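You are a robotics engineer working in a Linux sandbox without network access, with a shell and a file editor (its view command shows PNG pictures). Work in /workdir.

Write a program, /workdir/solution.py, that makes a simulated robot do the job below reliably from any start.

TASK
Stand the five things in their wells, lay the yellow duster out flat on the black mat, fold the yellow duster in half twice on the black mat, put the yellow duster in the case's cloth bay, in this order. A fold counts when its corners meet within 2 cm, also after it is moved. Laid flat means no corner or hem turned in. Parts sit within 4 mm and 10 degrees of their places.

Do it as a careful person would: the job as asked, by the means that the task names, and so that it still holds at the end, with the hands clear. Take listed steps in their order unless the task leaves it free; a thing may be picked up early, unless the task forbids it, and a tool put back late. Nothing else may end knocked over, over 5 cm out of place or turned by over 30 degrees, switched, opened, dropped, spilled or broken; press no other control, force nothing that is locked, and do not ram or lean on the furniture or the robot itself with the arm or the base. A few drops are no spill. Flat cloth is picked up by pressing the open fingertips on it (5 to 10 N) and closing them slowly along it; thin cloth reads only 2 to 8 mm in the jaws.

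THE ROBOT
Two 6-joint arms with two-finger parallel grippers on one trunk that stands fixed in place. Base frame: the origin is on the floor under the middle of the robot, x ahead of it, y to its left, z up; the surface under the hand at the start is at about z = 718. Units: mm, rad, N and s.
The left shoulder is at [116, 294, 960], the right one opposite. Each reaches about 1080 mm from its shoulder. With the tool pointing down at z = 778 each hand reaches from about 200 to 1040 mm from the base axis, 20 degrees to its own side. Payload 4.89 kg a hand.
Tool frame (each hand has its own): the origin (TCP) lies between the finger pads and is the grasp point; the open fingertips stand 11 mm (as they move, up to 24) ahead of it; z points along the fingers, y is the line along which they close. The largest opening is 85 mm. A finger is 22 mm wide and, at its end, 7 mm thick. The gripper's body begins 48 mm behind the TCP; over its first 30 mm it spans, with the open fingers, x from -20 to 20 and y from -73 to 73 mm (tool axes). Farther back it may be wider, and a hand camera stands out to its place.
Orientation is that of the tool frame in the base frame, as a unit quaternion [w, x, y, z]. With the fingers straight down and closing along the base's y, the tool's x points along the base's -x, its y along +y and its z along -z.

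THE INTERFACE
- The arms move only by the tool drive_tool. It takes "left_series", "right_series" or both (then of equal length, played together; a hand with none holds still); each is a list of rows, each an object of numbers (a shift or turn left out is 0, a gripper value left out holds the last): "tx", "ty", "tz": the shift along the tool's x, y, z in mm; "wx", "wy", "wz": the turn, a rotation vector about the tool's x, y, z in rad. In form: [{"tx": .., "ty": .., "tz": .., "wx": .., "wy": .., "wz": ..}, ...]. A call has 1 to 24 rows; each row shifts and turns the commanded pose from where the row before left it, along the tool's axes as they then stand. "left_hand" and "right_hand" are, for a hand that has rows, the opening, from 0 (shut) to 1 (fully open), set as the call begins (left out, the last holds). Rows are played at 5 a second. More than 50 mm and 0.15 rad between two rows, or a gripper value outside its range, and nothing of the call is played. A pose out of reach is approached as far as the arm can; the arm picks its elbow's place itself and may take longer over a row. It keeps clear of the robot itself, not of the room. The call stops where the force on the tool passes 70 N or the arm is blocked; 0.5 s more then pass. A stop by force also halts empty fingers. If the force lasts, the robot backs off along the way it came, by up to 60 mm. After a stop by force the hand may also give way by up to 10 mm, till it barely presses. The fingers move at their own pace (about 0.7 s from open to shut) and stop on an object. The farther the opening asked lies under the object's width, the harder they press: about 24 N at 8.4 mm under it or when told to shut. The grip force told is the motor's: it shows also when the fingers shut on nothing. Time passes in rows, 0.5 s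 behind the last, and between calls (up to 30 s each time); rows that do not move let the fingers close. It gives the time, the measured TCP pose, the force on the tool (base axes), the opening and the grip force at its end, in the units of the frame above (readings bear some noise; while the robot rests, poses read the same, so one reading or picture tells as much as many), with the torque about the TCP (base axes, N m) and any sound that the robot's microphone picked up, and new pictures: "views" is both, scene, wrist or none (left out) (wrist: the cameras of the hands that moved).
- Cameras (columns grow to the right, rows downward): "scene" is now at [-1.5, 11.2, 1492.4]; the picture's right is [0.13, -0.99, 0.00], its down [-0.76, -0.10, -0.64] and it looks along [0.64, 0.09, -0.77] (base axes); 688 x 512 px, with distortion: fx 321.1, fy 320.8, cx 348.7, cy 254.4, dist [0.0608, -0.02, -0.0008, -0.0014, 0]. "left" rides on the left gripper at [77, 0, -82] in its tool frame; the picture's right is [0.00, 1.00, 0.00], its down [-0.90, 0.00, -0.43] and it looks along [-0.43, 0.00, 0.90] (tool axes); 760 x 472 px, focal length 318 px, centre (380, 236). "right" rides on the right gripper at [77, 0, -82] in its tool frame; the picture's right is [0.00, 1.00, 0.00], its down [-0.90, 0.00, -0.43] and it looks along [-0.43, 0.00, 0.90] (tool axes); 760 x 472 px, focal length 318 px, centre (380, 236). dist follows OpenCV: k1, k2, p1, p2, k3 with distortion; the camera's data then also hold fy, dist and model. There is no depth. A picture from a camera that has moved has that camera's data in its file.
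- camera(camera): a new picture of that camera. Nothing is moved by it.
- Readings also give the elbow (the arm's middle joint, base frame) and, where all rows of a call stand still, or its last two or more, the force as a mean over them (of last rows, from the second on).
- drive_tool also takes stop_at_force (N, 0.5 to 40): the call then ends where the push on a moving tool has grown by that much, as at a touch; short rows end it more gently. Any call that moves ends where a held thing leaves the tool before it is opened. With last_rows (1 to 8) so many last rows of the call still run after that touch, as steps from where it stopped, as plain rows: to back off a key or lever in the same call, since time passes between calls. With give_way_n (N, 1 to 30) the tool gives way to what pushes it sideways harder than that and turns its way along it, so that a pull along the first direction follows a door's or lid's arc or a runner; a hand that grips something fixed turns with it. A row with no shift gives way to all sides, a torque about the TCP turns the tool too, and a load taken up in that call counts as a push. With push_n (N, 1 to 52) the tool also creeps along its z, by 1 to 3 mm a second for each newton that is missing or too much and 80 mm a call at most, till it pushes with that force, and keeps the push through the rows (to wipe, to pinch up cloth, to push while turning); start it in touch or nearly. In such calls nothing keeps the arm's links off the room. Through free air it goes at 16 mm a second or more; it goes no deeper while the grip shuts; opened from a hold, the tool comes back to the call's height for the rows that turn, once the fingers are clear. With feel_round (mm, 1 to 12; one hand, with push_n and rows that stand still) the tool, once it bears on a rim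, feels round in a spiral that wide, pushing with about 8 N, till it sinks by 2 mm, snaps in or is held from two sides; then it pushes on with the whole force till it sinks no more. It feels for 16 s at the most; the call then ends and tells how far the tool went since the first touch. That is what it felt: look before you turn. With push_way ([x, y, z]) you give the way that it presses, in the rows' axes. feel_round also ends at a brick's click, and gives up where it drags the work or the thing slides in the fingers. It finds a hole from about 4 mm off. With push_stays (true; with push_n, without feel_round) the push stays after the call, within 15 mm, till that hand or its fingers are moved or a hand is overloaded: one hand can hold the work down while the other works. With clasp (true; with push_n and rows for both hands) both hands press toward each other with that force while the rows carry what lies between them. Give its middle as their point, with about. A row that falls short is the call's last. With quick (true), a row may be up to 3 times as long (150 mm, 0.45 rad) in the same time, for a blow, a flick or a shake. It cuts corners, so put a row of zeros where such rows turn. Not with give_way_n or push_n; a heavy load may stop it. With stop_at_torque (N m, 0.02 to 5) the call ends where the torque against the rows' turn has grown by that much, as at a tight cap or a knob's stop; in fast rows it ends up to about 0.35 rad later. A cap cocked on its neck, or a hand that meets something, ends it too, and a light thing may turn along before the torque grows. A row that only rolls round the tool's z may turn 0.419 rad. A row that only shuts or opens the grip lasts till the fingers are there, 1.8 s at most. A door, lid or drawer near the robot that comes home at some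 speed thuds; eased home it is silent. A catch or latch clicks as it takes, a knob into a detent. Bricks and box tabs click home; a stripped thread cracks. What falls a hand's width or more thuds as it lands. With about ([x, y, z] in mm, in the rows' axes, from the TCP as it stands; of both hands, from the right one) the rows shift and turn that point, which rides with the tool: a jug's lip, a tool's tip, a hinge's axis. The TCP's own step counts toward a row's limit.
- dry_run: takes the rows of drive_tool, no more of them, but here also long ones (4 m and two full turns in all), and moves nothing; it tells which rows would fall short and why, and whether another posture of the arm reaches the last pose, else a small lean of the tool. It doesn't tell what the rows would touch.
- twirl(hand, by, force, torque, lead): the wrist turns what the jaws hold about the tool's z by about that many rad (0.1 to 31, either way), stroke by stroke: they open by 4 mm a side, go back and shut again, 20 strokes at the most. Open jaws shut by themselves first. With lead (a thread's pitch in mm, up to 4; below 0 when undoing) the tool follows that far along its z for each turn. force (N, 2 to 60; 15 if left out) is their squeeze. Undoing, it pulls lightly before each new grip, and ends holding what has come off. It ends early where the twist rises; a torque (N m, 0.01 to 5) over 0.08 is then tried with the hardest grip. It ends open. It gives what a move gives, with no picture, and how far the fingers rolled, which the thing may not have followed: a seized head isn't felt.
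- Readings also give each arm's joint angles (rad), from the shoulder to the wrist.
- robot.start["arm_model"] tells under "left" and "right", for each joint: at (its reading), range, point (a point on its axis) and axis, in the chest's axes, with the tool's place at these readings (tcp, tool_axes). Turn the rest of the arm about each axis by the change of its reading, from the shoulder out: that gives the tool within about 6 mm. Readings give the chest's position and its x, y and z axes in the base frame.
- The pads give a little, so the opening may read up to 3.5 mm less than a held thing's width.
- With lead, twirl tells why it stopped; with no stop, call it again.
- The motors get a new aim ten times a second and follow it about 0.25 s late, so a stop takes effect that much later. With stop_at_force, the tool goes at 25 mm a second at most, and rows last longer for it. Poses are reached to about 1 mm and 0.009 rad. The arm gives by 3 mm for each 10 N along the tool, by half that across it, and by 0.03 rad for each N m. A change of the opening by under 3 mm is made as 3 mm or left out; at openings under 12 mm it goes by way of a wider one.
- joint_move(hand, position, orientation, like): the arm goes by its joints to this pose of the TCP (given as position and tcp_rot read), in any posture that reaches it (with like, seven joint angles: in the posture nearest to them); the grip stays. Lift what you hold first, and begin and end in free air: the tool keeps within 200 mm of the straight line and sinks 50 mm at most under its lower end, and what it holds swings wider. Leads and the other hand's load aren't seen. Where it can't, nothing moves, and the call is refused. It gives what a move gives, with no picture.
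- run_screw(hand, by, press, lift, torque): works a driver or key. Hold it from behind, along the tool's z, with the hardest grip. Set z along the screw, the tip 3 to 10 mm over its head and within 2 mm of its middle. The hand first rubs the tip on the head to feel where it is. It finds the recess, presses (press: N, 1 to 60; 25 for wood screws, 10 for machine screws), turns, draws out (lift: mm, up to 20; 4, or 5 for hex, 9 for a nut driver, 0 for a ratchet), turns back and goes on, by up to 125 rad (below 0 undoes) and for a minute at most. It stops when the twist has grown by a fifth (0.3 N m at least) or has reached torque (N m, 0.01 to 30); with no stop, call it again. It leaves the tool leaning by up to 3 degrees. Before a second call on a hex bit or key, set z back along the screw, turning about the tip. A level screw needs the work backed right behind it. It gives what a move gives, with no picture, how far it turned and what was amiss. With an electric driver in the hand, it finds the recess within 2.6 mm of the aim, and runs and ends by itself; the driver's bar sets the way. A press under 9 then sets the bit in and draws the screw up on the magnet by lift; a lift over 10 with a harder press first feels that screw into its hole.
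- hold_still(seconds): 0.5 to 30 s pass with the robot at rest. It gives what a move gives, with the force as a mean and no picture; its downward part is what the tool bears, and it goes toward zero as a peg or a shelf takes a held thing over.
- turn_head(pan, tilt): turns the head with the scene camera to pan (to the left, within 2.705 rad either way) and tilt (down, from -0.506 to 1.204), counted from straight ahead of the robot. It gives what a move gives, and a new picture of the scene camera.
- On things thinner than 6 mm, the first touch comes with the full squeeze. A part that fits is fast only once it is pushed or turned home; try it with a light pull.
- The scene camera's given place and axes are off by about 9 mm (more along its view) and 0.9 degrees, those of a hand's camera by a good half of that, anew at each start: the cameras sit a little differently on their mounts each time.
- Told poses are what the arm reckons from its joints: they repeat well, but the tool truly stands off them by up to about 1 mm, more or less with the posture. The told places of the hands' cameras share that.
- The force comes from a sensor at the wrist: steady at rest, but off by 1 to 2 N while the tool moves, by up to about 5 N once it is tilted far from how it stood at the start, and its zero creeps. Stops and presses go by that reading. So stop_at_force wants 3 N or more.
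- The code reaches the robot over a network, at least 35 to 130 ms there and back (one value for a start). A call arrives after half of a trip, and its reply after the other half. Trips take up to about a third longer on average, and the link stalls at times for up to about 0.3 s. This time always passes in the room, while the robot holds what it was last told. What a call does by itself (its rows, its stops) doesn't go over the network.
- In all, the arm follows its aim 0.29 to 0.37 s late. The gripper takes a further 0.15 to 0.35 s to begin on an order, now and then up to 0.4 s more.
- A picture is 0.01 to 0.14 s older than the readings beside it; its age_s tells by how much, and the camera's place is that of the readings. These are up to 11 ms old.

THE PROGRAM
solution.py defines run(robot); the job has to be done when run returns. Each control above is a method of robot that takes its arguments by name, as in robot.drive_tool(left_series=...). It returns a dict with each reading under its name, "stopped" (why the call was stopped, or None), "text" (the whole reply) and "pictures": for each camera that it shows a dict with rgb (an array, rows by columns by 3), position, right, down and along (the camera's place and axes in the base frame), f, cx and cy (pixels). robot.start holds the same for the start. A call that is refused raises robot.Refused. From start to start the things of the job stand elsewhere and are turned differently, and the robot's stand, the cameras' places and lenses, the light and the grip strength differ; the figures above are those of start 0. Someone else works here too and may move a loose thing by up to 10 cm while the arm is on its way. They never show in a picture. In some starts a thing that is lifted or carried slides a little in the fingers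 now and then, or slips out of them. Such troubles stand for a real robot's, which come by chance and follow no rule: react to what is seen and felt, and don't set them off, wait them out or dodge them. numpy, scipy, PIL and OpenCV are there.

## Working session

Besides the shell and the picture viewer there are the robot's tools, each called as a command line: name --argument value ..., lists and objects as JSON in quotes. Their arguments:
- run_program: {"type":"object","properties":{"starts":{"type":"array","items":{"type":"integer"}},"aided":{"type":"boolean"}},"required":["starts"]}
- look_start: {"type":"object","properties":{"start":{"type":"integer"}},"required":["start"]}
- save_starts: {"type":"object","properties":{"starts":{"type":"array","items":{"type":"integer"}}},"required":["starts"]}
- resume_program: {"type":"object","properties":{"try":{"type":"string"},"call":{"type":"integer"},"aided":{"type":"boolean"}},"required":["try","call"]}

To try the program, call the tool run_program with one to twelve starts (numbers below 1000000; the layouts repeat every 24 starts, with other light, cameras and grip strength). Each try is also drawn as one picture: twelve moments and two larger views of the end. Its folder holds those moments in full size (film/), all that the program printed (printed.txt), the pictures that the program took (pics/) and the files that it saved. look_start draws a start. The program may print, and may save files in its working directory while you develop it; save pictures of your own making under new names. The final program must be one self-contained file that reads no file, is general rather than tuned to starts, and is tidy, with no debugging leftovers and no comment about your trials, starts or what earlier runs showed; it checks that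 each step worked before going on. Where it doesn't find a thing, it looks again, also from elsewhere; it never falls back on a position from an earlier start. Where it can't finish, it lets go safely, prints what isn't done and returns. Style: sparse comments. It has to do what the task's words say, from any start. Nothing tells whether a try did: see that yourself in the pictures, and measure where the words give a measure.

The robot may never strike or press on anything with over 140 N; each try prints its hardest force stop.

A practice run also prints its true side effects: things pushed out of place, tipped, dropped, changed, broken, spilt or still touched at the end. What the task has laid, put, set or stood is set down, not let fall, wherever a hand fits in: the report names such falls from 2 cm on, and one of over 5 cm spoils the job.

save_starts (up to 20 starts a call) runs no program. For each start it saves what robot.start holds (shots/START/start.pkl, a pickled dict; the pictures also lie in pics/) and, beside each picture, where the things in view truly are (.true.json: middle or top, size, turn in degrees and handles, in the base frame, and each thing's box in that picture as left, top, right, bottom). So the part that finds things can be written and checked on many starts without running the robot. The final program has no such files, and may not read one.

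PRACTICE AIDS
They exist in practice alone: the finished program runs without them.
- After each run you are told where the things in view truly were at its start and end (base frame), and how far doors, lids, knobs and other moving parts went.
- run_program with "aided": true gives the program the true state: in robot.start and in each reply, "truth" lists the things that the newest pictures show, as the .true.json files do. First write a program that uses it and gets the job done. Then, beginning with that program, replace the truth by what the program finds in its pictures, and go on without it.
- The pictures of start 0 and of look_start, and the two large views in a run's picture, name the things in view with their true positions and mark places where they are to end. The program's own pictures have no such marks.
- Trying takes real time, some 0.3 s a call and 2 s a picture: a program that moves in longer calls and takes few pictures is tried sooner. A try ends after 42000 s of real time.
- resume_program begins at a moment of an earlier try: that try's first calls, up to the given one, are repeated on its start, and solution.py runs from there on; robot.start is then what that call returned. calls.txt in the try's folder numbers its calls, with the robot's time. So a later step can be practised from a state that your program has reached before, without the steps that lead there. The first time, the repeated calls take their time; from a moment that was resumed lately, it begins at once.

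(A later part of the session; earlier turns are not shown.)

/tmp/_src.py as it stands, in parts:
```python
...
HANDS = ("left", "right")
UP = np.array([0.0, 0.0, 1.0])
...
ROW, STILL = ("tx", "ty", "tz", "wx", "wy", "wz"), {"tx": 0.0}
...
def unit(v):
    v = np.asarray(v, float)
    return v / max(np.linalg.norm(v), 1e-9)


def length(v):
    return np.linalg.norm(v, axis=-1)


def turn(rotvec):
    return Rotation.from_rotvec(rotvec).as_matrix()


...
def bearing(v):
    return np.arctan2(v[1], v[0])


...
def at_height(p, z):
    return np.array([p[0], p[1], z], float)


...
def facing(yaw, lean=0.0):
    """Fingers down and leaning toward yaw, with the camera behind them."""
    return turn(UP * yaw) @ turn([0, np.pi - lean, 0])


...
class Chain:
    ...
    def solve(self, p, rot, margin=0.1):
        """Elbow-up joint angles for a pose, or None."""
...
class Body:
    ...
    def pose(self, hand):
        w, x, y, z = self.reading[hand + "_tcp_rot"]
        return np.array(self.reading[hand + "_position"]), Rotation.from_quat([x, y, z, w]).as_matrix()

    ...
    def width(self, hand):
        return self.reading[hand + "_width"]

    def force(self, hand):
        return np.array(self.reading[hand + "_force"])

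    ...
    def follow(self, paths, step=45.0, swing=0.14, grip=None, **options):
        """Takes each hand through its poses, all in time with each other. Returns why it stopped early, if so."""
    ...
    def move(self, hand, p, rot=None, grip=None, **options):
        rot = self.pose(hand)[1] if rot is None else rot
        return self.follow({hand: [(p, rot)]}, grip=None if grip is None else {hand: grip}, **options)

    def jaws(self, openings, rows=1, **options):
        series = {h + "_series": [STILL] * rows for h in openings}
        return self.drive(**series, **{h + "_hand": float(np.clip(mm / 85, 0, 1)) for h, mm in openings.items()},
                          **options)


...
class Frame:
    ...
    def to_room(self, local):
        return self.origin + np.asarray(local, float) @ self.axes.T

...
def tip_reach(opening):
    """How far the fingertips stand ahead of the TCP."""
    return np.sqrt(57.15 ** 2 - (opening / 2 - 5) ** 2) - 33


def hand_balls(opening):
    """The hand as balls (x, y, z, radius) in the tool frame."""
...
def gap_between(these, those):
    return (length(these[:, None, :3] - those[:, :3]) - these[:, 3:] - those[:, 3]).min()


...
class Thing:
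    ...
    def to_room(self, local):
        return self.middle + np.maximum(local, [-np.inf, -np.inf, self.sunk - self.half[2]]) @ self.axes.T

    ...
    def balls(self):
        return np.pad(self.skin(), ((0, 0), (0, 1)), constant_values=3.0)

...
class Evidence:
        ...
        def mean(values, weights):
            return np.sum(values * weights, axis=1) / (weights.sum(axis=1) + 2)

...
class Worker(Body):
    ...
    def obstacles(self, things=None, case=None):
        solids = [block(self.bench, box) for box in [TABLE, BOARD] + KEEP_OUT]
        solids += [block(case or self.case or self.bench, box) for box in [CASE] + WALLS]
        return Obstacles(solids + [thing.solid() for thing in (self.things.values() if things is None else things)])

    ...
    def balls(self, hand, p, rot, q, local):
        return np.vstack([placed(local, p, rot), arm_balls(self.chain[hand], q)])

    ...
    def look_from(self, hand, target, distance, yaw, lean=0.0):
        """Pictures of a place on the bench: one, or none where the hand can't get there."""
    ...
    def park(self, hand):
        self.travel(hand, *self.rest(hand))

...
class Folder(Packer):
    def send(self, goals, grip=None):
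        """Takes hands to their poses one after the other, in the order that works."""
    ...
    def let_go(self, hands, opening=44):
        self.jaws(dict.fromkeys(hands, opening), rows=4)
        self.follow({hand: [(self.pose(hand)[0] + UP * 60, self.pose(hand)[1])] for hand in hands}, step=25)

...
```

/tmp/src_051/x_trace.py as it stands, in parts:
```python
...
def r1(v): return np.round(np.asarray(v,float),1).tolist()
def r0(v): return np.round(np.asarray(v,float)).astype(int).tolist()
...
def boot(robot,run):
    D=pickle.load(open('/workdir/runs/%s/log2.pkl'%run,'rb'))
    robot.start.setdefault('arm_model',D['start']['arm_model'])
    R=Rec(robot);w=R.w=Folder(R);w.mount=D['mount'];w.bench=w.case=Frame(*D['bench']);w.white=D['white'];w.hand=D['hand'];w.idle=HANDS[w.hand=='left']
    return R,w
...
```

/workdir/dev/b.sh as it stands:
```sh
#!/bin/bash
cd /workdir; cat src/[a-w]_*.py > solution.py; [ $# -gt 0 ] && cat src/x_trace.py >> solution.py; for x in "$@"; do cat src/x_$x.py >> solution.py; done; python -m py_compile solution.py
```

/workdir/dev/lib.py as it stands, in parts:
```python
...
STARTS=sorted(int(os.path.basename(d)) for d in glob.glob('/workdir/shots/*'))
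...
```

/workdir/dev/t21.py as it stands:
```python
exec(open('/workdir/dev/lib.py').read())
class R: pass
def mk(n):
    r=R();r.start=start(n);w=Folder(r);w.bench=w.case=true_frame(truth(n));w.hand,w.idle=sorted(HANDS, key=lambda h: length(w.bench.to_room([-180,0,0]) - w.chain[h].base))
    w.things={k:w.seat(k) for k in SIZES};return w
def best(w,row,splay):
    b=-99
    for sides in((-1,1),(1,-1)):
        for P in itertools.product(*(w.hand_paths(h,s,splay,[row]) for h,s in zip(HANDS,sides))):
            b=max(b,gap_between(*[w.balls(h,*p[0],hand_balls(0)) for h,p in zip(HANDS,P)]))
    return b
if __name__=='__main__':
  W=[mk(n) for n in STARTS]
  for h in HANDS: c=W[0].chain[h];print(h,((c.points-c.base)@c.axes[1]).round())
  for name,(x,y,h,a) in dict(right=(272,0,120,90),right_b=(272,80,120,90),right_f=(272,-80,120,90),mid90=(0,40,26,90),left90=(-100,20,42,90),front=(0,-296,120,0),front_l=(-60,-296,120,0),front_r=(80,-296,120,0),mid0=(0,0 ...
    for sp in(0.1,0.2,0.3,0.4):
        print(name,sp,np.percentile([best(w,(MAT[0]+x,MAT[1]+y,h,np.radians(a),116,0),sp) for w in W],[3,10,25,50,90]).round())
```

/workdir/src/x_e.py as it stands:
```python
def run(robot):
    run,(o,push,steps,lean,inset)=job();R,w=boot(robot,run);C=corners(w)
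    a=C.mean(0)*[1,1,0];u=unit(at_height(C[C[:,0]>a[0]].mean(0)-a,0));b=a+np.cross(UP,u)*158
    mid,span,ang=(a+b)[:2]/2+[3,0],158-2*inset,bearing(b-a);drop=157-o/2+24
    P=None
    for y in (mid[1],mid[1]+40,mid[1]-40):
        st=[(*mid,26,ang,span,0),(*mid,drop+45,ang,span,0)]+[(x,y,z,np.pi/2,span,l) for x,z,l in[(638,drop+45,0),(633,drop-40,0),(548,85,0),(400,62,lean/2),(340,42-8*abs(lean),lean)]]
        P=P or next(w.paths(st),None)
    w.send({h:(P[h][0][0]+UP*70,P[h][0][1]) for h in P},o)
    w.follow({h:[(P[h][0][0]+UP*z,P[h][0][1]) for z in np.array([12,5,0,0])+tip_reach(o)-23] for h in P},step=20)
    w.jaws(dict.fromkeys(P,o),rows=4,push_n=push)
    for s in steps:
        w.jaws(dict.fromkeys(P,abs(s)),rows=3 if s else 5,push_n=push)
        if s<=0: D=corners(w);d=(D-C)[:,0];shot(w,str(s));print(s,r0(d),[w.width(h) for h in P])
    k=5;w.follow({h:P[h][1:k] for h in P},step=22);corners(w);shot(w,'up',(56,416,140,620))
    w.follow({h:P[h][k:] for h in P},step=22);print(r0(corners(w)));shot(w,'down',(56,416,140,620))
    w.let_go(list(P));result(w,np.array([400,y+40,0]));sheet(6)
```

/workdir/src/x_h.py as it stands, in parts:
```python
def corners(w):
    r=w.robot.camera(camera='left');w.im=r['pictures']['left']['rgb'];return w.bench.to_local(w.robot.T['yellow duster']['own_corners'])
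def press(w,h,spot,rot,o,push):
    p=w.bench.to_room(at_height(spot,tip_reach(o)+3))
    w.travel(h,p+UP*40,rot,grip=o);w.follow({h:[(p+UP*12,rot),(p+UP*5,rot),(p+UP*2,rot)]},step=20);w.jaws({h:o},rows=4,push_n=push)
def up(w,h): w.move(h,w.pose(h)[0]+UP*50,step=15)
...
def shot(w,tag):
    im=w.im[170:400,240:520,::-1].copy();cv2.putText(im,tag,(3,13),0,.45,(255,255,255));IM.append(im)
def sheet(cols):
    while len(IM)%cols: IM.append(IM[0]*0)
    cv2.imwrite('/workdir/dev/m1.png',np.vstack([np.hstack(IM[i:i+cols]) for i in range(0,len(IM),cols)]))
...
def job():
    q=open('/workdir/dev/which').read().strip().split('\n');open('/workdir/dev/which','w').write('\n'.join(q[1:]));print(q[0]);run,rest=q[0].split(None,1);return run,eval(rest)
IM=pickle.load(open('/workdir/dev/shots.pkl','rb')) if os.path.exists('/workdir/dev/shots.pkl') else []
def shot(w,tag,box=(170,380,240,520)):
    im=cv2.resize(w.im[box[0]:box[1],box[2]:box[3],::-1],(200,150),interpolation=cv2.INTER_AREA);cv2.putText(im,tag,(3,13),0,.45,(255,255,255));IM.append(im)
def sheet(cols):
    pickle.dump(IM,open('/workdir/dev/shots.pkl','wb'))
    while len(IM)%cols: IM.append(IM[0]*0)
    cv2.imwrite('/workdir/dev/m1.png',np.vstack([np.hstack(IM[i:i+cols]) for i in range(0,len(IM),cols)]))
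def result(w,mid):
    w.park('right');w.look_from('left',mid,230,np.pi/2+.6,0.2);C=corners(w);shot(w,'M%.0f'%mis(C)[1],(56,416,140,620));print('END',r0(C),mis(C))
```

View /workdir/dev/m1.png

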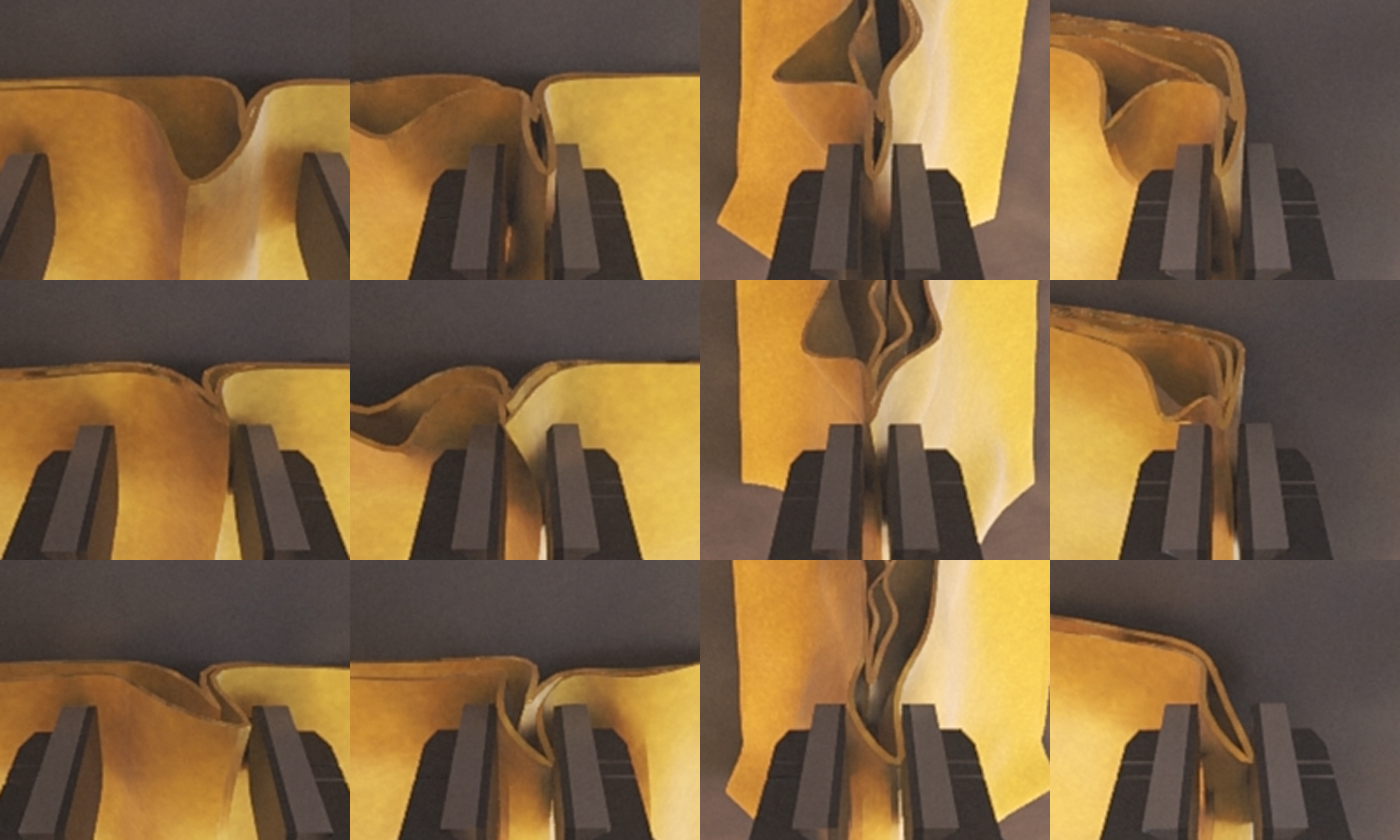

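```bash
cd /workdir
python - <<'EOF'
s=open('/workdir/src/x_e.py').read()
s=s.replace("+[3,0]","+[off,0]").replace("lean,inset)=job","lean,inset,off)=job")
s=s.replace("""        w.jaws(dict.fromkeys(P,abs(s)),rows=3 if s else 5,push_n=push)
""","""        if s: w.jaws(dict.fromkeys(P,abs(s)),rows=3,push_n=push)
        else:
            z=[w.pose(h)[0][2] for h in P];w.follow({h:[(w.pose(h)[0]+UP*4,w.pose(h)[1])] for h in P});corners(w);shot(w,'eased');print('eased',r1([w.pose(h)[0][2] for h in P]-np.array(z)),[w.force(h)[2] for h in P]);w.jaws(dict.fromkeys(P,0),rows=5)
""").replace("[w.width(h) for h in P])","[w.width(h) for h in P],r1(R.T['yellow duster']['top_z']-w.bench.origin[2]))").replace("print(r0(corners(w)));shot(w,'down',(56,416,140,620))","pass")
open('/workdir/src/x_e.py','w').write(s)
s=open('/workdir/src/x_h.py').read().replace("box=(170,380,240,520)","box=(195,345,280,480)");open('/workdir/src/x_h.py','w').write(s)
EOF
rm -f dev/shots.pkl; cat > dev/which <<'EOF'
051_start3003 56,10,(53,50,46,-41,35,29,-23,0),-0.3,20,-2
051_start3003 56,10,(53,50,46,-41,35,29,-23,0),-0.3,20,3
051_start3003 56,10,(53,50,46,-41,35,-28,0),-0.3,20,-7
EOF
dev/b.sh h e; python dev/mock.py 051_start3003 174 2>&1 | tail -1
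```

```text
END [[208, -80, 2], [210, -79, 0], [528, -74, 1], [524, -76, 4]] [5.1, 319.5]
```

resume_program --try "051_start3003" --call 174 --aided true

```text
start 3003: the program ran to its end; ended at 465 s after 30 calls; force stops 0; side effects: none; picture: runs/065_start3003/film.png
truly, at the start (base frame, mm): brass slide middle [689.0, 355.0, 753.0], turned -118.0 degrees; fret paste tin middle [970.0, 596.0, 743.0], turned -28.0 degrees; pocket tuner middle [846.0, 573.0, 734.0], turned 56.0 degrees; gloss cleaner bottle middle [758.0, 390.0, 766.0], turned 141.0 degrees; string oil bottle middle [879.0, 515.0, 757.0], turned 148.0 degrees; yellow duster middle [682.0, 50.0, 727.0], its own corners [[615.0, 13.0, 712.0], [692.0, 54.0, 713.0], [806.0, 79.0, 712.0], [676.0, -57.0, 712.0]], 32% lying open; black mat top [655.0, 33.0, 711.0], turned 47.0 degrees; case's cloth bay top [926.0, 280.0, 728.0], turned -133.0 degrees
truly, at the end (base frame, mm): gloss cleaner bottle middle [1122.0, 397.0, 778.0], turned -79.0 degrees; string oil bottle middle [1074.0, 345.0, 769.0], turned 158.0 degrees; yellow duster middle [652.0, -20.0, 715.0], its own corners [[556.0, -23.0, 712.0], [556.0, -27.0, 714.0], [539.0, -55.0, 712.0], [544.0, -32.0, 713.0]], 29% lying open; black mat top [655.0, 33.0, 711.0], turned 47.0 degrees; case's cloth bay top [926.0, 280.0, 728.0], turned -133.0 degrees
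051_start3003 56,10,(53,50,46,-41,35,29,-23,0),-0.3,20,-2
-41 [8, 8, -7, -7] [40.5, 40.5] 16.4
-23 [17, 18, -15, -17] [22.4, 23.1] 17.4
eased [0.5, 0.5] [np.float64(3.4), np.float64(3.5)]
0 [22, 21, -15, -18] [6.8, 7.9] 23.4
END [[474, -67, 0], [477, -64, 2], [509, -57, 0], [489, -69, 1]] [23.6, 36.2]
```

resume_program --try "051_start3003" --call 174 --aided true

```text
start 3003: the program ran to its end; ended at 460 s after 30 calls; force stops 0; side effects: none; picture: runs/066_start3003/film.png
truly, at the start (base frame, mm): brass slide middle [689.0, 355.0, 753.0], turned -118.0 degrees; fret paste tin middle [970.0, 596.0, 743.0], turned -28.0 degrees; pocket tuner middle [846.0, 573.0, 734.0], turned 56.0 degrees; gloss cleaner bottle middle [758.0, 390.0, 766.0], turned 141.0 degrees; string oil bottle middle [879.0, 515.0, 757.0], turned 148.0 degrees; yellow duster middle [682.0, 50.0, 727.0], its own corners [[615.0, 13.0, 712.0], [692.0, 54.0, 713.0], [806.0, 79.0, 712.0], [676.0, -57.0, 712.0]], 32% lying open; black mat top [655.0, 33.0, 711.0], turned 47.0 degrees; case's cloth bay top [926.0, 280.0, 728.0], turned -133.0 degrees
truly, at the end (base frame, mm): gloss cleaner bottle middle [1122.0, 397.0, 778.0], turned -79.0 degrees; string oil bottle middle [1074.0, 345.0, 769.0], turned 158.0 degrees; yellow duster middle [656.0, -30.0, 716.0], its own corners [[545.0, -31.0, 712.0], [568.0, -94.0, 712.0], [570.0, -97.0, 714.0], [552.0, -23.0, 716.0]], 30% lying open; black mat top [655.0, 33.0, 711.0], turned 47.0 degrees; case's cloth bay top [926.0, 280.0, 728.0], turned -133.0 degrees
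051_start3003 56,10,(53,50,46,-41,35,29,-23,0),-0.3,20,3
-41 [7, 7, -7, -7] [41.6, 40.5] 17.4
-23 [19, 19, -19, -18] [20.9, 20.9] 18.4
eased [0.3, 0.1] [np.float64(2.8), np.float64(4.6)]
0 [21, 19, -22, -22] [11.7, 4.8] 20.4
END [[488, -69, 0], [518, -10, 0], [519, -6, 2], [477, -70, 4]] [11.4, 76.2]
```

resume_program --try "051_start3003" --call 174 --aided true

```text
start 3003: the program ran to its end; ended at 459 s after 29 calls; force stops 0; side effects: none; picture: runs/067_start3003/film.png
truly, at the start (base frame, mm): brass slide middle [689.0, 355.0, 753.0], turned -118.0 degrees; fret paste tin middle [970.0, 596.0, 743.0], turned -28.0 degrees; pocket tuner middle [846.0, 573.0, 734.0], turned 56.0 degrees; gloss cleaner bottle middle [758.0, 390.0, 766.0], turned 141.0 degrees; string oil bottle middle [879.0, 515.0, 757.0], turned 148.0 degrees; yellow duster middle [682.0, 50.0, 727.0], its own corners [[615.0, 13.0, 712.0], [692.0, 54.0, 713.0], [806.0, 79.0, 712.0], [676.0, -57.0, 712.0]], 32% lying open; black mat top [655.0, 33.0, 711.0], turned 47.0 degrees; case's cloth bay top [926.0, 280.0, 728.0], turned -133.0 degrees
truly, at the end (base frame, mm): gloss cleaner bottle middle [1122.0, 397.0, 778.0], turned -79.0 degrees; string oil bottle middle [1074.0, 345.0, 769.0], turned 158.0 degrees; yellow duster middle [653.0, -28.0, 716.0], its own corners [[554.0, -17.0, 712.0], [564.0, -65.0, 712.0], [553.0, -95.0, 713.0], [541.0, -36.0, 714.0]], 31% lying open; black mat top [655.0, 33.0, 711.0], turned 47.0 degrees; case's cloth bay top [926.0, 280.0, 728.0], turned -133.0 degrees
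051_start3003 56,10,(53,50,46,-41,35,-28,0),-0.3,20,-7
-41 [8, 8, -8, -8] [40.5, 40.7] 16.4
-28 [15, 15, -17, -16] [25.5, 26.4] 18.4
eased [0.4, 0.2] [np.float64(2.8), np.float64(3.8)]
0 [22, 22, -21, -21] [11.7, 4.0] 21.4
END [[471, -72, 0], [500, -32, 0], [529, -20, 1], [494, -69, 2]] [32.0, 78.0]
```

View /workdir/dev/m1.png

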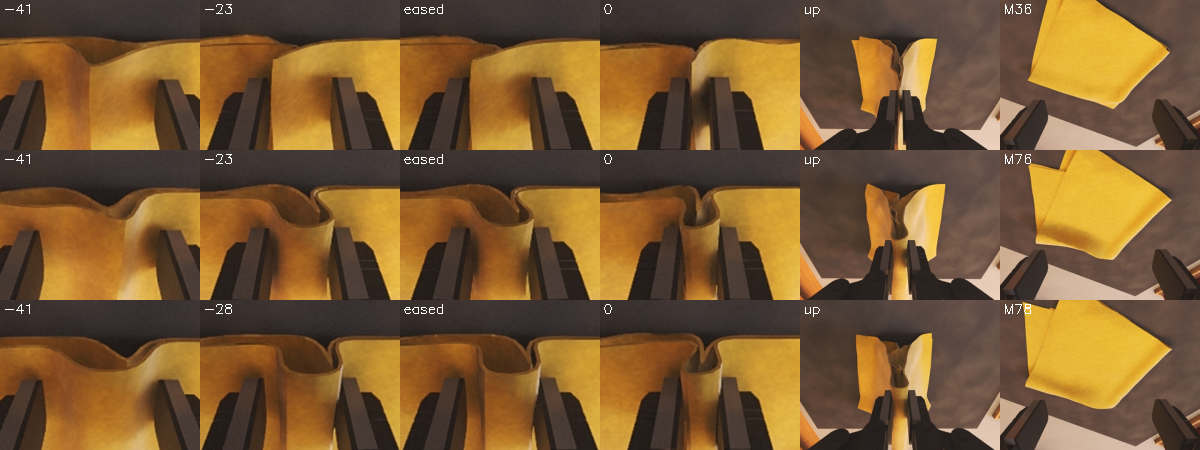

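```bash
cd /workdir
cat > dev/t31.py <<'EOF'
__name__='x';exec(open('/workdir/dev/t21.py').read())
W=[mk(n) for n in STARTS];w=W[0];print(w.chain['right'].range.T.round(2))
for h,side in(('left',-1),('right',1)):
  for x,y,lean in((600,0,1.0),(600,90,1.0),(600,90,.8),(450,90,0),(310,90,-.3)):
   for splay in(0.1,0.45,.8):
    Q=[];D=[]
    for w in W:
        rot=turn(UP*(w.bench.yaw+np.pi/2))@turn([lean,0,0])@turn([0,splay*side,0])@facing(np.pi*(side>0))
        p=w.bench.to_room([x,y+60*side,20]);c=w.chain[h];q=c.solve(p,rot,-9)
        if q is not None: Q.append(q);D.append((p-rot[:,2]*c.hand))
    Q=np.array(Q);Q[:,5]=Q[:,5]%(2*np.pi) if side>0 else Q[:,5];D=np.array(D)
    print(h,x,y,lean,splay,len(Q),*['q%d'%k+str(np.percentile(Q[:,k],[5,50,95]).round(1)) for k in(2,3,5)],'r',np.percentile(length((D-c.base)[:,:2]),[5,50]).round(),'x',np.percentile(D[:,0],[5,50]).round())
EOF
python dev/t31.py
```

```text
[[-2.97 -1.66  0.03 -1.15 -2.97 -3.05]
 [ 2.97  1.95  2.86  4.76  2.97  3.05]]
left 600 0 1.0 0.1 87 q2[0.7 1.3 2.2] q3[1.5 2.  2.7] q5[0.2 0.5 0.6] r [496. 746.] x [168. 262.]
left 600 0 1.0 0.45 87 q2[1.1 1.6 2.3] q3[2.4 2.9 3.7] q5[-0.3 -0.1  0.2] r [416. 666.] x [129. 214.]
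left 600 0 1.0 0.8 84 q2[1.2 1.7 2.2] q3[3.3 3.7 4.3] q5[-0.7 -0.6 -0.4] r [391. 586.] x [127. 193.]
left 600 90 1.0 0.1 68 q2[0.4 1.2 2. ] q3[1.5 2.  2.6] q5[0.2 0.4 0.5] r [568. 790.] x [221. 340.]
left 600 90 1.0 0.45 87 q2[0.7 1.3 2.1] q3[2.3 2.8 3.6] q5[-0.4 -0.1  0.1] r [494. 744.] x [189. 282.]
left 600 90 1.0 0.8 87 q2[0.9 1.4 2.1] q3[3.2 3.6 4.3] q5[-0.8 -0.6 -0.5] r [415. 665.] x [174. 258.]
left 600 90 0.8 0.1 75 q2[0.4 1.1 2. ] q3[1.6 2.1 2.7] q5[0.1 0.3 0.4] r [557. 809.] x [246. 351.]
left 600 90 0.8 0.45 87 q2[0.8 1.4 2.1] q3[2.4 2.8 3.5] q5[-0.3 -0.1  0.1] r [483. 732.] x [210. 300.]
left 600 90 0.8 0.8 87 q2[1.  1.5 2.2] q3[3.1 3.5 4.2] q5[-0.6 -0.5 -0.3] r [406. 655.] x [190. 272.]
left 450 90 0 0.1 87 q2[0.9 1.4 2. ] q3[2.1 2.4 2.7] q5[-0.5 -0.2  0. ] r [546. 748.] x [490. 565.]
left 450 90 0 0.45 87 q2[1.3 1.6 2.2] q3[2.8 2.9 3.2] q5[-0.5 -0.2  0. ] r [480. 667.] x [435. 507.]
left 450 90 0 0.8 87 q2[1.4 1.7 2.3] q3[3.3 3.5 3.8] q5[-0.5 -0.1  0. ] r [419. 599.] x [405. 458.]
left 310 90 -0.3 0.1 87 q2[0.9 1.3 1.7] q3[2.  2.2 2.3] q5[-0.8 -0.4 -0.2] r [643. 771.] x [646. 711.]
left 310 90 -0.3 0.45 87 q2[1.2 1.6 1.9] q3[2.6 2.8 2.8] q5[-0.8 -0.3 -0.1] r [579. 690.] x [607. 649.]
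left 310 90 -0.3 0.8 87 q2[1.4 1.7 2.1] q3[3.2 3.3 3.4] q5[-0.7 -0.2  0. ] r [516. 621.] x [552. 590.]
right 600 0 1.0 0.1 88 q2[2.3 2.5 2.7] q3[3.1 3.8 4.4] q5[2.8 3.7 4.5] r [287. 345.] x [274. 382.]
right 600 0 1.0 0.45 88 q2[2.2 2.4 2.5] q3[2.3 2.8 4.2] q5[2.5 3.1 4.2] r [314. 405.] x [340. 455.]
right 600 0 1.0 0.8 88 q2[1.8 2.1 2.5] q3[1.7 1.9 3.4] q5[2.3 2.6 3.6] r [373. 483.] x [416. 533.]
right 600 90 1.0 0.1 88 q2[2.2 2.4 2.5] q3[2.9 3.5 4.4] q5[2.8 3.6 4.3] r [297. 399.] x [331. 448.]
right 600 90 1.0 0.45 87 q2[1.9 2.2 2.5] q3[2.1 2.5 3.8] q5[2.5 3.  3.8] r [354. 482.] x [399. 528.]
right 600 90 1.0 0.8 85 q2[1.6 1.9 2.2] q3[1.5 1.7 2.4] q5[2.3 2.6 2.9] r [456. 572.] x [499. 606.]
right 600 90 0.8 0.1 88 q2[2.2 2.4 2.6] q3[2.9 3.3 4. ] q5[3.  3.6 4.3] r [326. 419.] x [354. 468.]
right 600 90 0.8 0.45 88 q2[1.9 2.2 2.5] q3[2.2 2.5 3.5] q5[2.8 3.2 3.9] r [369. 491.] x [418. 539.]
right 600 90 0.8 0.8 85 q2[1.6 1.8 2.2] q3[1.6 1.8 2.4] q5[2.6 2.8 3.2] r [474. 579.] x [514. 620.]
right 450 90 0 0.1 88 q2[1.4 1.6 1.9] q3[2.2 2.3 2.5] q5[3.8 4.  4.4] r [579. 687.] x [604. 689.]
right 450 90 0 0.45 88 q2[1.2 1.4 1.7] q3[1.8 2.  2.2] q5[3.7 3.9 4.3] r [632. 725.] x [656. 748.]
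right 450 90 0 0.8 88 q2[0.9 1.2 1.6] q3[1.3 1.6 1.9] q5[3.5 3.7 4. ] r [676. 762.] x [699. 798.]
right 310 90 -0.3 0.1 77 q2[0.2 0.8 1.3] q3[1.3 1.6 1.9] q5[4.  4.2 4.5] r [756. 862.] x [754. 832.]
right 310 90 -0.3 0.45 56 q2[0.2 0.7 1.3] q3[1.1 1.4 1.8] q5[4.  4.1 4.5] r [745. 864.] x [758. 876.]
right 310 90 -0.3 0.8 41 q2[0.2 0.7 1.9] q3[0.9 1.1 2.3] q5[3.9 3.9 4.7] r [571. 855.] x [615. 907.]
```

```bash
cd /workdir && cat >> src/x_h.py <<'EOF'
def slide(w,frm,a0,to,a1,o=60):
    h='left';press(w,h,frm,facing(w.bench.yaw+a0),o,6);z=w.pose(h)[0][2]
    w.move(h,at_height(w.bench.to_room(to),z),facing(w.bench.yaw+a1),step=12,swing=.1,push_n=6);up(w,h)
def tip_pose(w,x,y,z,lean,splay,side,roll,o=0):
    rot=turn(UP*(w.bench.yaw+np.pi/2))@turn([lean,0,0])@turn([0,splay*side,0])@facing(np.pi*roll)
    n=w.bench.axes@[-np.cos(lean),0,np.sin(lean)]
    return w.bench.to_room([x,y,z])-rot[:,2]*tip_reach(o)+n*o/2,rot
EOF
cat > src/x_e.py <<'EOF'
def run(robot):
    R,w=boot(robot,'051_start3003');C=corners(w)
    a=C.mean(0)*[1,1,0];u=unit(at_height(C[C[:,0]>a[0]].mean(0)-a,0));mid=a+np.cross(UP,u)*79
    slide(w,mid,bearing(u)+np.pi/2,[588+30-159,80,0],np.pi/2);print(r0(corners(w)))
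    w.park('left');w.look_from('right',np.array([600,100,0]),190,-np.pi/2-.3,1.1);w.im=R.log[-1]['pictures']['right']['rgb'];cv2.imwrite('/workdir/dev/m1.png',w.im[...,::-1])
    w.park('right')
    for y,z in((0,760),(0,650),(-150,760),(-150,650),(-300,650)):
        p,rot=w.pose('left');P=np.array([p,[450,y,1000]]+[[x,y,z] for x in range(330,50,-20)])
        t=robot.dry_run(left_series=[dict(zip(ROW,(d@rot).tolist())) for d in np.diff(P,axis=0)])['text'];print(y,z,t[:330])
EOF
dev/b.sh h e; python dev/mock.py 051_start3003 174 2>&1 | tail -1
```

```text
AttributeError: 'M' object has no attribute 'dry_run'
```

resume_program --try "051_start3003" --call 174 --aided true

```text
start 3003: the program ran to its end; ended at 433 s after 17 calls; force stops 0; side effects: none; picture: runs/068_start3003/film.png
truly, at the start (base frame, mm): brass slide middle [689.0, 355.0, 753.0], turned -118.0 degrees; fret paste tin middle [970.0, 596.0, 743.0], turned -28.0 degrees; pocket tuner middle [846.0, 573.0, 734.0], turned 56.0 degrees; gloss cleaner bottle middle [758.0, 390.0, 766.0], turned 141.0 degrees; string oil bottle middle [879.0, 515.0, 757.0], turned 148.0 degrees; yellow duster middle [682.0, 50.0, 727.0], its own corners [[615.0, 13.0, 712.0], [692.0, 54.0, 713.0], [806.0, 79.0, 712.0], [676.0, -57.0, 712.0]], 32% lying open; black mat top [655.0, 33.0, 711.0], turned 47.0 degrees; case's cloth bay top [926.0, 280.0, 728.0], turned -133.0 degrees
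truly, at the end (base frame, mm): brass slide middle [1016.0, 394.0, 765.0], turned -128.0 degrees; fret paste tin middle [1064.0, 447.0, 755.0], turned -38.0 degrees; pocket tuner middle [993.0, 469.0, 758.0], turned 48.0 degrees; gloss cleaner bottle middle [1122.0, 397.0, 778.0], turned -79.0 degrees; string oil bottle middle [1074.0, 345.0, 769.0], turned 158.0 degrees; yellow duster middle [668.0, -106.0, 712.0], its own corners [[721.0, 61.0, 714.0], [721.0, 59.0, 712.0], [512.0, -166.0, 695.0], [510.0, -167.0, 703.0]], 49% lying open; black mat top [655.0, 33.0, 711.0], turned 47.0 degrees; case's cloth bay top [926.0, 280.0, 728.0], turned -133.0 degrees
[[301, -2, 2], [302, -1, 0], [609, -2, -17], [611, -3, -9]]
0 760 left hand would fall short: row 10, 11, 12, 13, 14, 15 (row 10: the arm would meet the robot's body; short by 8.0 mm and 0.0 rad; no clear posture reaches the last pose from here)
0 650 left hand would fall short: row 6, 7, 8, 9, 10, 11, 12, 13, 14, 15 (row 6: the arm would meet the robot's body; short by 11.0 mm and 0.0 rad; no clear posture reaches the last pose from here)
-150 760 left hand would fall short: row 10, 11, 12, 13, 14, 15 (row 10: the arm would meet the robot's body; short by 8.0 mm and 0.0 rad; no clear posture reaches the last pose from here)
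-150 650 left hand would fall short: row 6, 7, 8, 9, 10, 11, 12, 13, 14, 15 (row 6: the arm would meet the robot's body; short by 10.0 mm and 0.0 rad; no clear posture reaches the last pose from here)
-300 650 left hand would fall short: row 6, 7, 8, 9, 10, 11, 12, 13, 14, 15 (row 6: the arm would meet the other arm; short by 10.0 mm and 0.0 rad; no clear posture reaches the last pose from here)
```

View /workdir/dev/m1.png

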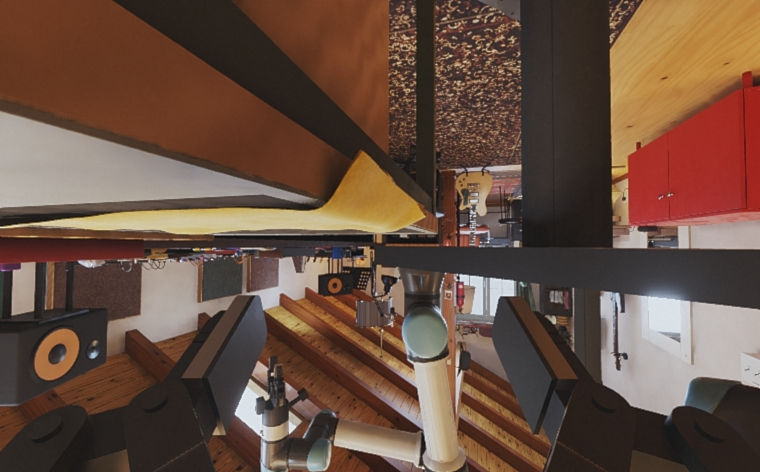

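```bash
cd /workdir; tail -12 runs/068_start3003/calls.txt | tr '\n' ';'
cat >> src/x_h.py <<'EOF'
def flip_paths(w,y,rows,inset=24):
    ob=w.obstacles();best=(-99,None)
    def opts(h,side):
        for splay,roll in itertools.product((0.15,0.3,0.45,0.6),(0,1)):
            P=[tip_pose(w,x,y+side*(79-inset),z,l,splay,side,roll,o) for x,z,l,o in rows];Q=[w.chain[h].solve(*p,margin=.05) for p in P]
            if all(q is not None and q[2]>.25 for q in Q) and np.abs(np.diff(Q,axis=0)).max()<1.5:
                B=[w.balls(h,*p,q,hand_balls(r[3])) for p,q,r in zip(P,Q,rows)]
                yield P,B,(splay,roll)
    for a,b in itertools.product(opts('left',-1),opts('right',1)):
        g=min(gap_between(*x) for x in zip(a[1],b[1]))
        if min(g,50)-10*(a[2][0]+b[2][0])>best[0]: best=(min(g,50)-10*(a[2][0]+b[2][0]),dict(left=a[0],right=b[0]),a[2],b[2],round(g))
    return best
EOF
cat > src/x_e.py <<'EOF'
def run(robot):
    run,(end,hz,lean)=job();R,w=boot(robot,run);C=corners(w);x0=C[:2,0].mean();y=C[:,1].mean()+79;L=1.0
    rows=[(655,30,L,76),(635,-20,L,76),(595,-45,L,76),(595,3,L,76),(595,4,L,50),(595,4,L,25),(595,4,L,0),(560,70,.7,0),(500,118,.3,0),(440,125,0,0),(385,95,lean,0),(x0+end+18,55,lean,0),(x0+end,hz,lean,0)]
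    _,P,*info=flip_paths(w,y,rows);print(info)
    w.send({h:P[h][0] for h in P},76)
    w.follow({h:P[h][1:3]+P[h][2:3]*2 for h in P},step=15);corners(w);shot(w,'under',(130,400,200,560))
    w.follow({h:P[h][3:4] for h in P},step=10);corners(w);shot(w,'risen',(130,400,200,560))
    for k in(4,5,6): w.follow({h:P[h][k:k+1]*3 for h in P},grip=dict.fromkeys(P,rows[k][3]))
    print(r0(corners(w)),[w.width(h) for h in P]);shot(w,'shut')
    w.follow({h:P[h][7:10] for h in P},step=20);print(r0(corners(w)));shot(w,'top',(56,416,140,620))
    w.follow({h:P[h][10:] for h in P},step=20);print(r0(corners(w)));shot(w,'down',(130,400,200,560))
    w.let_go(list(P));result(w,np.array([380,y,0]));sheet(6);print(open('trace.txt').read())
EOF
rm -f dev/shots.pkl; cat > dev/which <<'EOF'
051_start3003 28,26,-0.2
EOF
dev/b.sh h e; python dev/mock.py 051_start3003 174 2>&1 | head -3
```

```text
180 415.1 s drive_tool;181 415.1 s camera;182 420.3 s drive_tool;183 425.6 s drive_tool;184 426.6 s drive_tool;185 426.6 s camera;186 432.0 s drive_tool;187 432.1 s dry_run;188 432.2 s dry_run;189 432.3 s dry_run;190 432.4 s dry_run;191 432.5 s dry_run;051_start3003 28,26,-0.2
[]
Traceback (most recent call last):
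```

```bash
cd /workdir && cat > dev/t32.py <<'EOF'
__name__='x';exec(open('/workdir/dev/t21.py').read());import pickle;exec(open('/workdir/src/x_h.py').read())
L=1.0;x0=302;end=28;hz=26
for lean in(0,-.2):
  rows=[(655,30,L,76),(635,-20,L,76),(595,-45,L,76),(595,4,L,0),(560,70,.7,0),(500,118,.3,0),(440,125,0,0),(385,95,lean,0),(x0+end,hz,lean,0)]
  for y in(0,40,80):
    R_=[flip_paths(mk(n),y,rows) for n in STARTS[::2]];print(lean,y,sum(r[1] is not None for r in R_),sum(r[0]>28 for r in R_),len(R_),collections.Counter(r[2:4] for r in R_).most_common(4))
w=mk(3)
for r in rows:
    print(r,*[np.round(q[2:],1) if (q:=w.chain[h].solve(*tip_pose(w,r[0],78+s*55,r[1],r[2],.45,s,0,r[3]),margin=-9)) is not None else None for h,s in(('left',-1),('right',1))])
EOF
python dev/t32.py
```

```text
0 0 43 12 44 [(((0.6, 0), (0.15, 0)), 15), (((0.15, 0), (0.15, 1)), 8), (((0.6, 1), (0.15, 1)), 6), (((0.6, 0), (0.6, 0)), 5)]
0 40 43 19 44 [(((0.6, 0), (0.3, 0)), 11), (((0.6, 0), (0.15, 0)), 10), (((0.6, 0), (0.6, 0)), 8), (((0.3, 0), (0.15, 1)), 7)]
0 80 43 23 44 [(((0.6, 0), (0.6, 0)), 9), (((0.6, 0), (0.15, 0)), 9), (((0.3, 0), (0.15, 1)), 6), (((0.45, 0), (0.45, 0)), 5)]
-0.2 0 43 12 44 [(((0.6, 0), (0.15, 0)), 15), (((0.15, 0), (0.15, 1)), 8), (((0.6, 1), (0.15, 1)), 6), (((0.6, 0), (0.6, 0)), 5)]
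-0.2 40 43 19 44 [(((0.6, 0), (0.3, 0)), 11), (((0.6, 0), (0.15, 0)), 10), (((0.6, 0), (0.6, 0)), 8), (((0.3, 0), (0.15, 1)), 7)]
-0.2 80 43 23 44 [(((0.6, 0), (0.6, 0)), 9), (((0.6, 0), (0.15, 0)), 9), (((0.45, 0), (0.45, 0)), 6), (((0.3, 0), (0.15, 1)), 6)]
(655, 30, 1.0, 76) [ 1.4  2.8  2.6 -0.2] [ 2.2  2.4  0.5 -0.1]
(635, -20, 1.0, 76) [ 1.4  2.9  2.6 -0.2] [ 2.2  2.6  0.5 -0. ]
(595, -45, 1.0, 76) [ 1.4  3.1  2.6 -0.3] [2.1 2.8 0.5 0.1]
(595, 4, 1.0, 0) [ 1.4  3.   2.6 -0.2] [ 2.1  2.6  0.5 -0. ]
(560, 70, 0.7, 0) [ 1.6  2.9  2.3 -0.2] [2.  2.4 0.8 0.3]
(500, 118, 0.3, 0) [ 1.7  2.8  1.8 -0.2] [1.6 2.  1.1 0.6]
(440, 125, 0, 0) [ 1.7  2.7  1.4 -0.3] [1.1 1.6 1.2 0.8]
(385, 95, -0.2, 0) [ 1.7  2.7  1.2 -0.3] [0.6 1.3 1.3 0.9]
(330, 26, -0.2, 0) [ 1.6  2.8  1.2 -0.4] [0.1 1.1 1.3 1. ]
```

```bash
cd /workdir && cat > dev/t32.py <<'EOF'
__name__='x';exec(open('/workdir/dev/t21.py').read());import pickle;exec(open('/workdir/src/x_h.py').read())
names=['fing']*44+['body']*4+['cam']*2+['base']*3+['upper']*9+['elbow']*3+['fore']*9+['w1']*5+['w2']*4
for n in STARTS[::6]:
    w=mk(n);o=str(n)+str(w.bench.to_room([588,0,0])[:2].round())
    for L,y,sl,sr in((1,0,.45,.45),(1,80,.45,.45),(.8,80,.45,.45),(.8,80,.3,.6),(.8,80,.6,.3)):
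        P=[tip_pose(w,595,y+s*55,-20,L,sp,s,0,76) for s,sp in((-1,sl),(1,sr))];Q=[w.chain[h].solve(*p) for h,p in zip(HANDS,P)]
        if any(q is None for q in Q): o+=' | --';continue
        A,B=[w.balls(h,*p,q,hand_balls(76)) for h,p,q in zip(HANDS,P,Q)];D=length(A[:,None,:3]-B[:,:3])-A[:,3:]-B[:,3];i,k=np.unravel_index(D.argmin(),D.shape)
        o+=' | %d %s-%s'%(D.min(),names[i],names[k])
    print(o)
EOF
python dev/t32.py
```

```text
0[ 509. -178.] | 65 body-cam | 65 body-cam | 65 body-cam | 67 body-cam | 62 body-cam
6[ 451. -159.] | 65 body-cam | 65 body-cam | 65 body-cam | 67 body-cam | 62 body-cam
12[ 476. -270.] | 36 w2-base | 65 body-cam | 65 body-cam | 67 body-cam | 62 w2-w2
18[467. -61.] | 65 body-cam | 65 body-cam | 65 body-cam | 67 body-cam | 62 body-cam
24[ 509. -178.] | 65 body-cam | 65 body-cam | 65 body-cam | 67 body-cam | 62 body-cam
48[ 509. -178.] | 65 body-cam | 65 body-cam | 65 body-cam | 67 body-cam | 62 body-cam
92[ 515. -254.] | 65 body-cam | 65 body-cam | 65 body-cam | 67 body-cam | 62 body-cam
1002[467. -60.] | 65 body-cam | 65 body-cam | 65 body-cam | 67 body-cam | 62 body-cam
1008[ 509. -178.] | 65 body-cam | 65 body-cam | 65 body-cam | 67 body-cam | 62 body-cam
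2004[ 476. -270.] | 42 w2-base | 65 body-cam | 65 body-cam | 67 body-cam | 62 w2-w2
2010[467. -60.] | 65 body-cam | 65 body-cam | 65 body-cam | 67 body-cam | 62 body-cam
2016[ 509. -178.] | 65 body-cam | 65 body-cam | 65 body-cam | 67 body-cam | 62 body-cam
2022[ 451. -159.] | 65 body-cam | 65 body-cam | 65 body-cam | 67 body-cam | 62 body-cam
2028[ 467. -129.] | 65 body-cam | 65 body-cam | 65 body-cam | 67 body-cam | 62 body-cam
2034[287.  27.] | -- | -- | -- | -- | 62 body-cam
```

```bash
cd /workdir && cat > dev/t32.py <<'EOF'
__name__='x';exec(open('/workdir/dev/t21.py').read());import pickle;exec(open('/workdir/src/x_h.py').read())
L=1.0;x0=400;end=28;hz=26
for lean in(0,-.3):
  rows=[(655,30,L,76),(595,-45,L,76),(595,4,L,0),(600,70,.7,0),(600,130,.4,0),(540,128,0,0),(485,95,lean,0),(x0+end,hz,lean,0),(x0+end,hz+50,lean,0)]
  for y in(-20,30,80):
    R_=[flip_paths(mk(n),y,rows) for n in STARTS[::2]];print(lean,y,sum(r[0]>28 for r in R_),len(R_),[n for n,r in zip(STARTS[::2],R_) if r[0]<=28])
EOF
python dev/t32.py
python - <<'EOF'
s=open('/workdir/src/x_e.py').read()
s=s.replace("(560,70,.7,0),(500,118,.3,0),(440,125,0,0),(385,95,lean,0)","(600,70,.7,0),(600,130,.4,0),(540,128,0,0),(485,95,lean,0)").replace("x0=C[:2,0].mean()","x0=400")
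s=s.replace("print(r0(corners(w)));shot(w,'top',(56,416,140,620))","C=corners(w);print(r0(C));shot(w,'top',(0,472,65,695));d=w.bench.axes@[C[:2,0].mean()-x0,C[:2,1].mean()+79-y,0]").replace("{h:P[h][10:] for h in P}","{h:[(p+d,r) for p,r in P[h][10:]] for h in P}").replace("[380,y,0]","[470,y,0]")
open('/workdir/src/x_e.py','w').write(s)
EOF
dev/b.sh h e; python dev/mock.py 051_start3003 174 2>&1 | head -3
```

```text
0 -20 14 44 [0, 2, 4, 8, 10, 12, 16, 20, 24, 35, 44, 48, 59, 68, 92, 1000, 1004, 1008, 2000, 2002, 2004, 2008, 2012, 2016, 2018, 2020, 2024, 2026, 2032, 2036]
0 30 15 44 [0, 2, 6, 8, 10, 12, 14, 16, 20, 24, 35, 44, 48, 59, 68, 92, 1004, 1008, 2002, 2004, 2012, 2016, 2018, 2022, 2024, 2026, 2028, 2032, 2036]
0 80 23 44 [2, 6, 8, 10, 12, 16, 20, 35, 44, 59, 68, 1004, 2002, 2004, 2012, 2018, 2022, 2024, 2026, 2032, 2034]
-0.3 -20 14 44 [0, 2, 4, 8, 10, 12, 16, 20, 24, 35, 44, 48, 59, 68, 92, 1000, 1004, 1008, 2000, 2002, 2004, 2008, 2012, 2016, 2018, 2020, 2024, 2026, 2032, 2036]
-0.3 30 15 44 [0, 2, 6, 8, 10, 12, 14, 16, 20, 24, 35, 44, 48, 59, 68, 92, 1004, 1008, 2002, 2004, 2012, 2016, 2018, 2022, 2024, 2026, 2028, 2032, 2036]
-0.3 80 23 44 [2, 6, 8, 10, 12, 16, 20, 35, 44, 59, 68, 1004, 2002, 2004, 2012, 2018, 2022, 2024, 2026, 2032, 2034]
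051_start3003 28,26,-0.2
[(0.6, 0), (0.15, 1), 70]
[[208, -80, 2], [210, -79, 0], [528, -74, 1], [524, -76, 4]] [4.4, 4.4]
```

```bash
cd /workdir && cat > dev/t33.py <<'EOF'
__name__='x';exec(open('/workdir/dev/t21.py').read());import pickle;exec(open('/workdir/src/x_h.py').read())
names=['fing']*44+['body']*4+['cam']*2+['base']*3+['upper']*9+['elbow']*3+['fore']*9+['w1']*5+['w2']*4
L=1;rows=[(655,30,L,76),(595,4,L,0),(600,70,.7,0),(600,130,.4,0),(540,128,0,0),(428,26,0,0)]
for n in (0,2,6,12):
  w=mk(n)
  for y,sl,sr in((80,.45,.45),(80,.6,.6),(80,.15,.6),(80,.7,.15)):
    o=str((n,sl,sr))
    for x,z,l,op in rows:
        P=[tip_pose(w,x,y+s*55,z,l,sp,s,0,op) for s,sp in((-1,sl),(1,sr))];Q=[w.chain[h].solve(*p) for h,p in zip(HANDS,P)]
        if any(q is None for q in Q): o+=' | --';continue
        A,B=[w.balls(h,*p,q,hand_balls(op)) for h,p,q in zip(HANDS,P,Q)];D=length(A[:,None,:3]-B[:,:3])-A[:,3:]-B[:,3];i,k=np.unravel_index(D.argmin(),D.shape)
        o+=' | %d %s-%s'%(D.min(),names[i],names[k])
    print(o)
EOF
python dev/t33.py
```

```text
(0, 0.45, 0.45) | 54 w2-base | 74 body-cam | 74 body-cam | 74 body-cam | 74 body-cam | 74 body-cam
(0, 0.6, 0.6) | 60 w2-base | 92 fing-fing | 92 fing-fing | 92 fing-fing | 92 fing-fing | 92 fing-fing
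(0, 0.15, 0.6) | 48 w2-upper | 56 body-cam | 51 w2-w2 | 56 body-cam | 56 body-cam | 56 body-cam
(0, 0.7, 0.15) | 49 w2-w2 | 62 body-cam | 62 body-cam | 62 body-cam | 62 body-cam | 62 body-cam
(2, 0.45, 0.45) | -22 body-base | 35 w2-base | 28 w2-base | 74 body-cam | 74 body-cam | 74 body-cam
(2, 0.6, 0.6) | -19 w2-base | 43 w2-base | 33 w2-base | 87 w2-upper | 92 fing-fing | 92 fing-fing
(2, 0.15, 0.6) | -40 w2-base | 14 w2-base | 29 w1-upper | 54 w2-w2 | 56 body-cam | 56 body-cam
(2, 0.7, 0.15) | -7 w2-base | 53 w2-w2 | 41 w2-base | 62 body-cam | 62 body-cam | 62 body-cam
(6, 0.45, 0.45) | 0 w2-base | 58 w2-base | 69 w2-upper | 74 body-cam | 74 body-cam | 74 body-cam
(6, 0.6, 0.6) | 11 w2-base | 71 w2-base | 76 w2-base | 92 fing-fing | 92 fing-fing | 92 fing-fing
(6, 0.15, 0.6) | -1 w1-base | 47 w1-base | 50 w2-w2 | 56 body-cam | 56 body-cam | 56 body-cam
(6, 0.7, 0.15) | 26 w2-base | 62 body-cam | 62 body-cam | 62 body-cam | 62 body-cam | 62 body-cam
(12, 0.45, 0.45) | -14 w2-base | 47 w1-base | 28 w2-base | 74 body-cam | 74 body-cam | 74 body-cam
(12, 0.6, 0.6) | 8 w2-base | 61 w2-base | 31 w2-base | 64 w2-upper | 92 fing-fing | 92 fing-fing
(12, 0.15, 0.6) | 4 w2-upper | 41 w2-base | 32 w2-upper | 50 w2-w2 | 56 body-cam | 56 body-cam
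(12, 0.7, 0.15) | 2 w2-base | 50 w2-w2 | 33 w2-base | 62 body-cam | 62 body-cam | 62 body-cam
```

```bash
cd /workdir && python - <<'EOF'
s=open('/workdir/src/x_e.py').read()
s=s.replace("(655,30,L,76),(635,-20,L,76)","(628,30,.4,76),(625,-25,.6,76)").replace("L=1.0","L=0.85").replace("(600,70,.7,0),(600,130,.4,0)","(600,70,.5,0),(600,130,.25,0)")
open('/workdir/src/x_e.py','w').write(s)
s=open('/workdir/dev/t32.py').read()
s=s.replace("(655,30,L,76)","(628,30,.4,76),(625,-25,.6,76)").replace("L=1.0","L=0.85").replace("(600,70,.7,0),(600,130,.4,0)","(600,70,.5,0),(600,130,.25,0)").replace("in(0,-.3)","in(-.3,)").replace("-20,30,80","30,80,130")
open('/workdir/dev/t32.py','w').write(s)
s=open('/workdir/src/x_h.py').read().replace("(0.15,0.3,0.45,0.6),(0,1)","(0.35,0.5,0.65),(0,1)");open('/workdir/src/x_h.py','w').write(s)
EOF
python dev/t32.py; dev/b.sh h e; python dev/mock.py 051_start3003 174 2>&1 | head -3
```

```text
-0.3 30 32 44 [12, 16, 20, 35, 44, 59, 68, 1004, 2002, 2004, 2012, 2032]
-0.3 80 35 44 [20, 35, 44, 59, 68, 1004, 2002, 2012, 2034]
-0.3 130 39 44 [20, 35, 59, 68, 2034]
051_start3003 28,26,-0.2
[(0.35, 0), (0.35, 1), 51]
[[208, -80, 2], [210, -79, 0], [528, -74, 1], [524, -76, 4]] [4.4, 4.4]
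```

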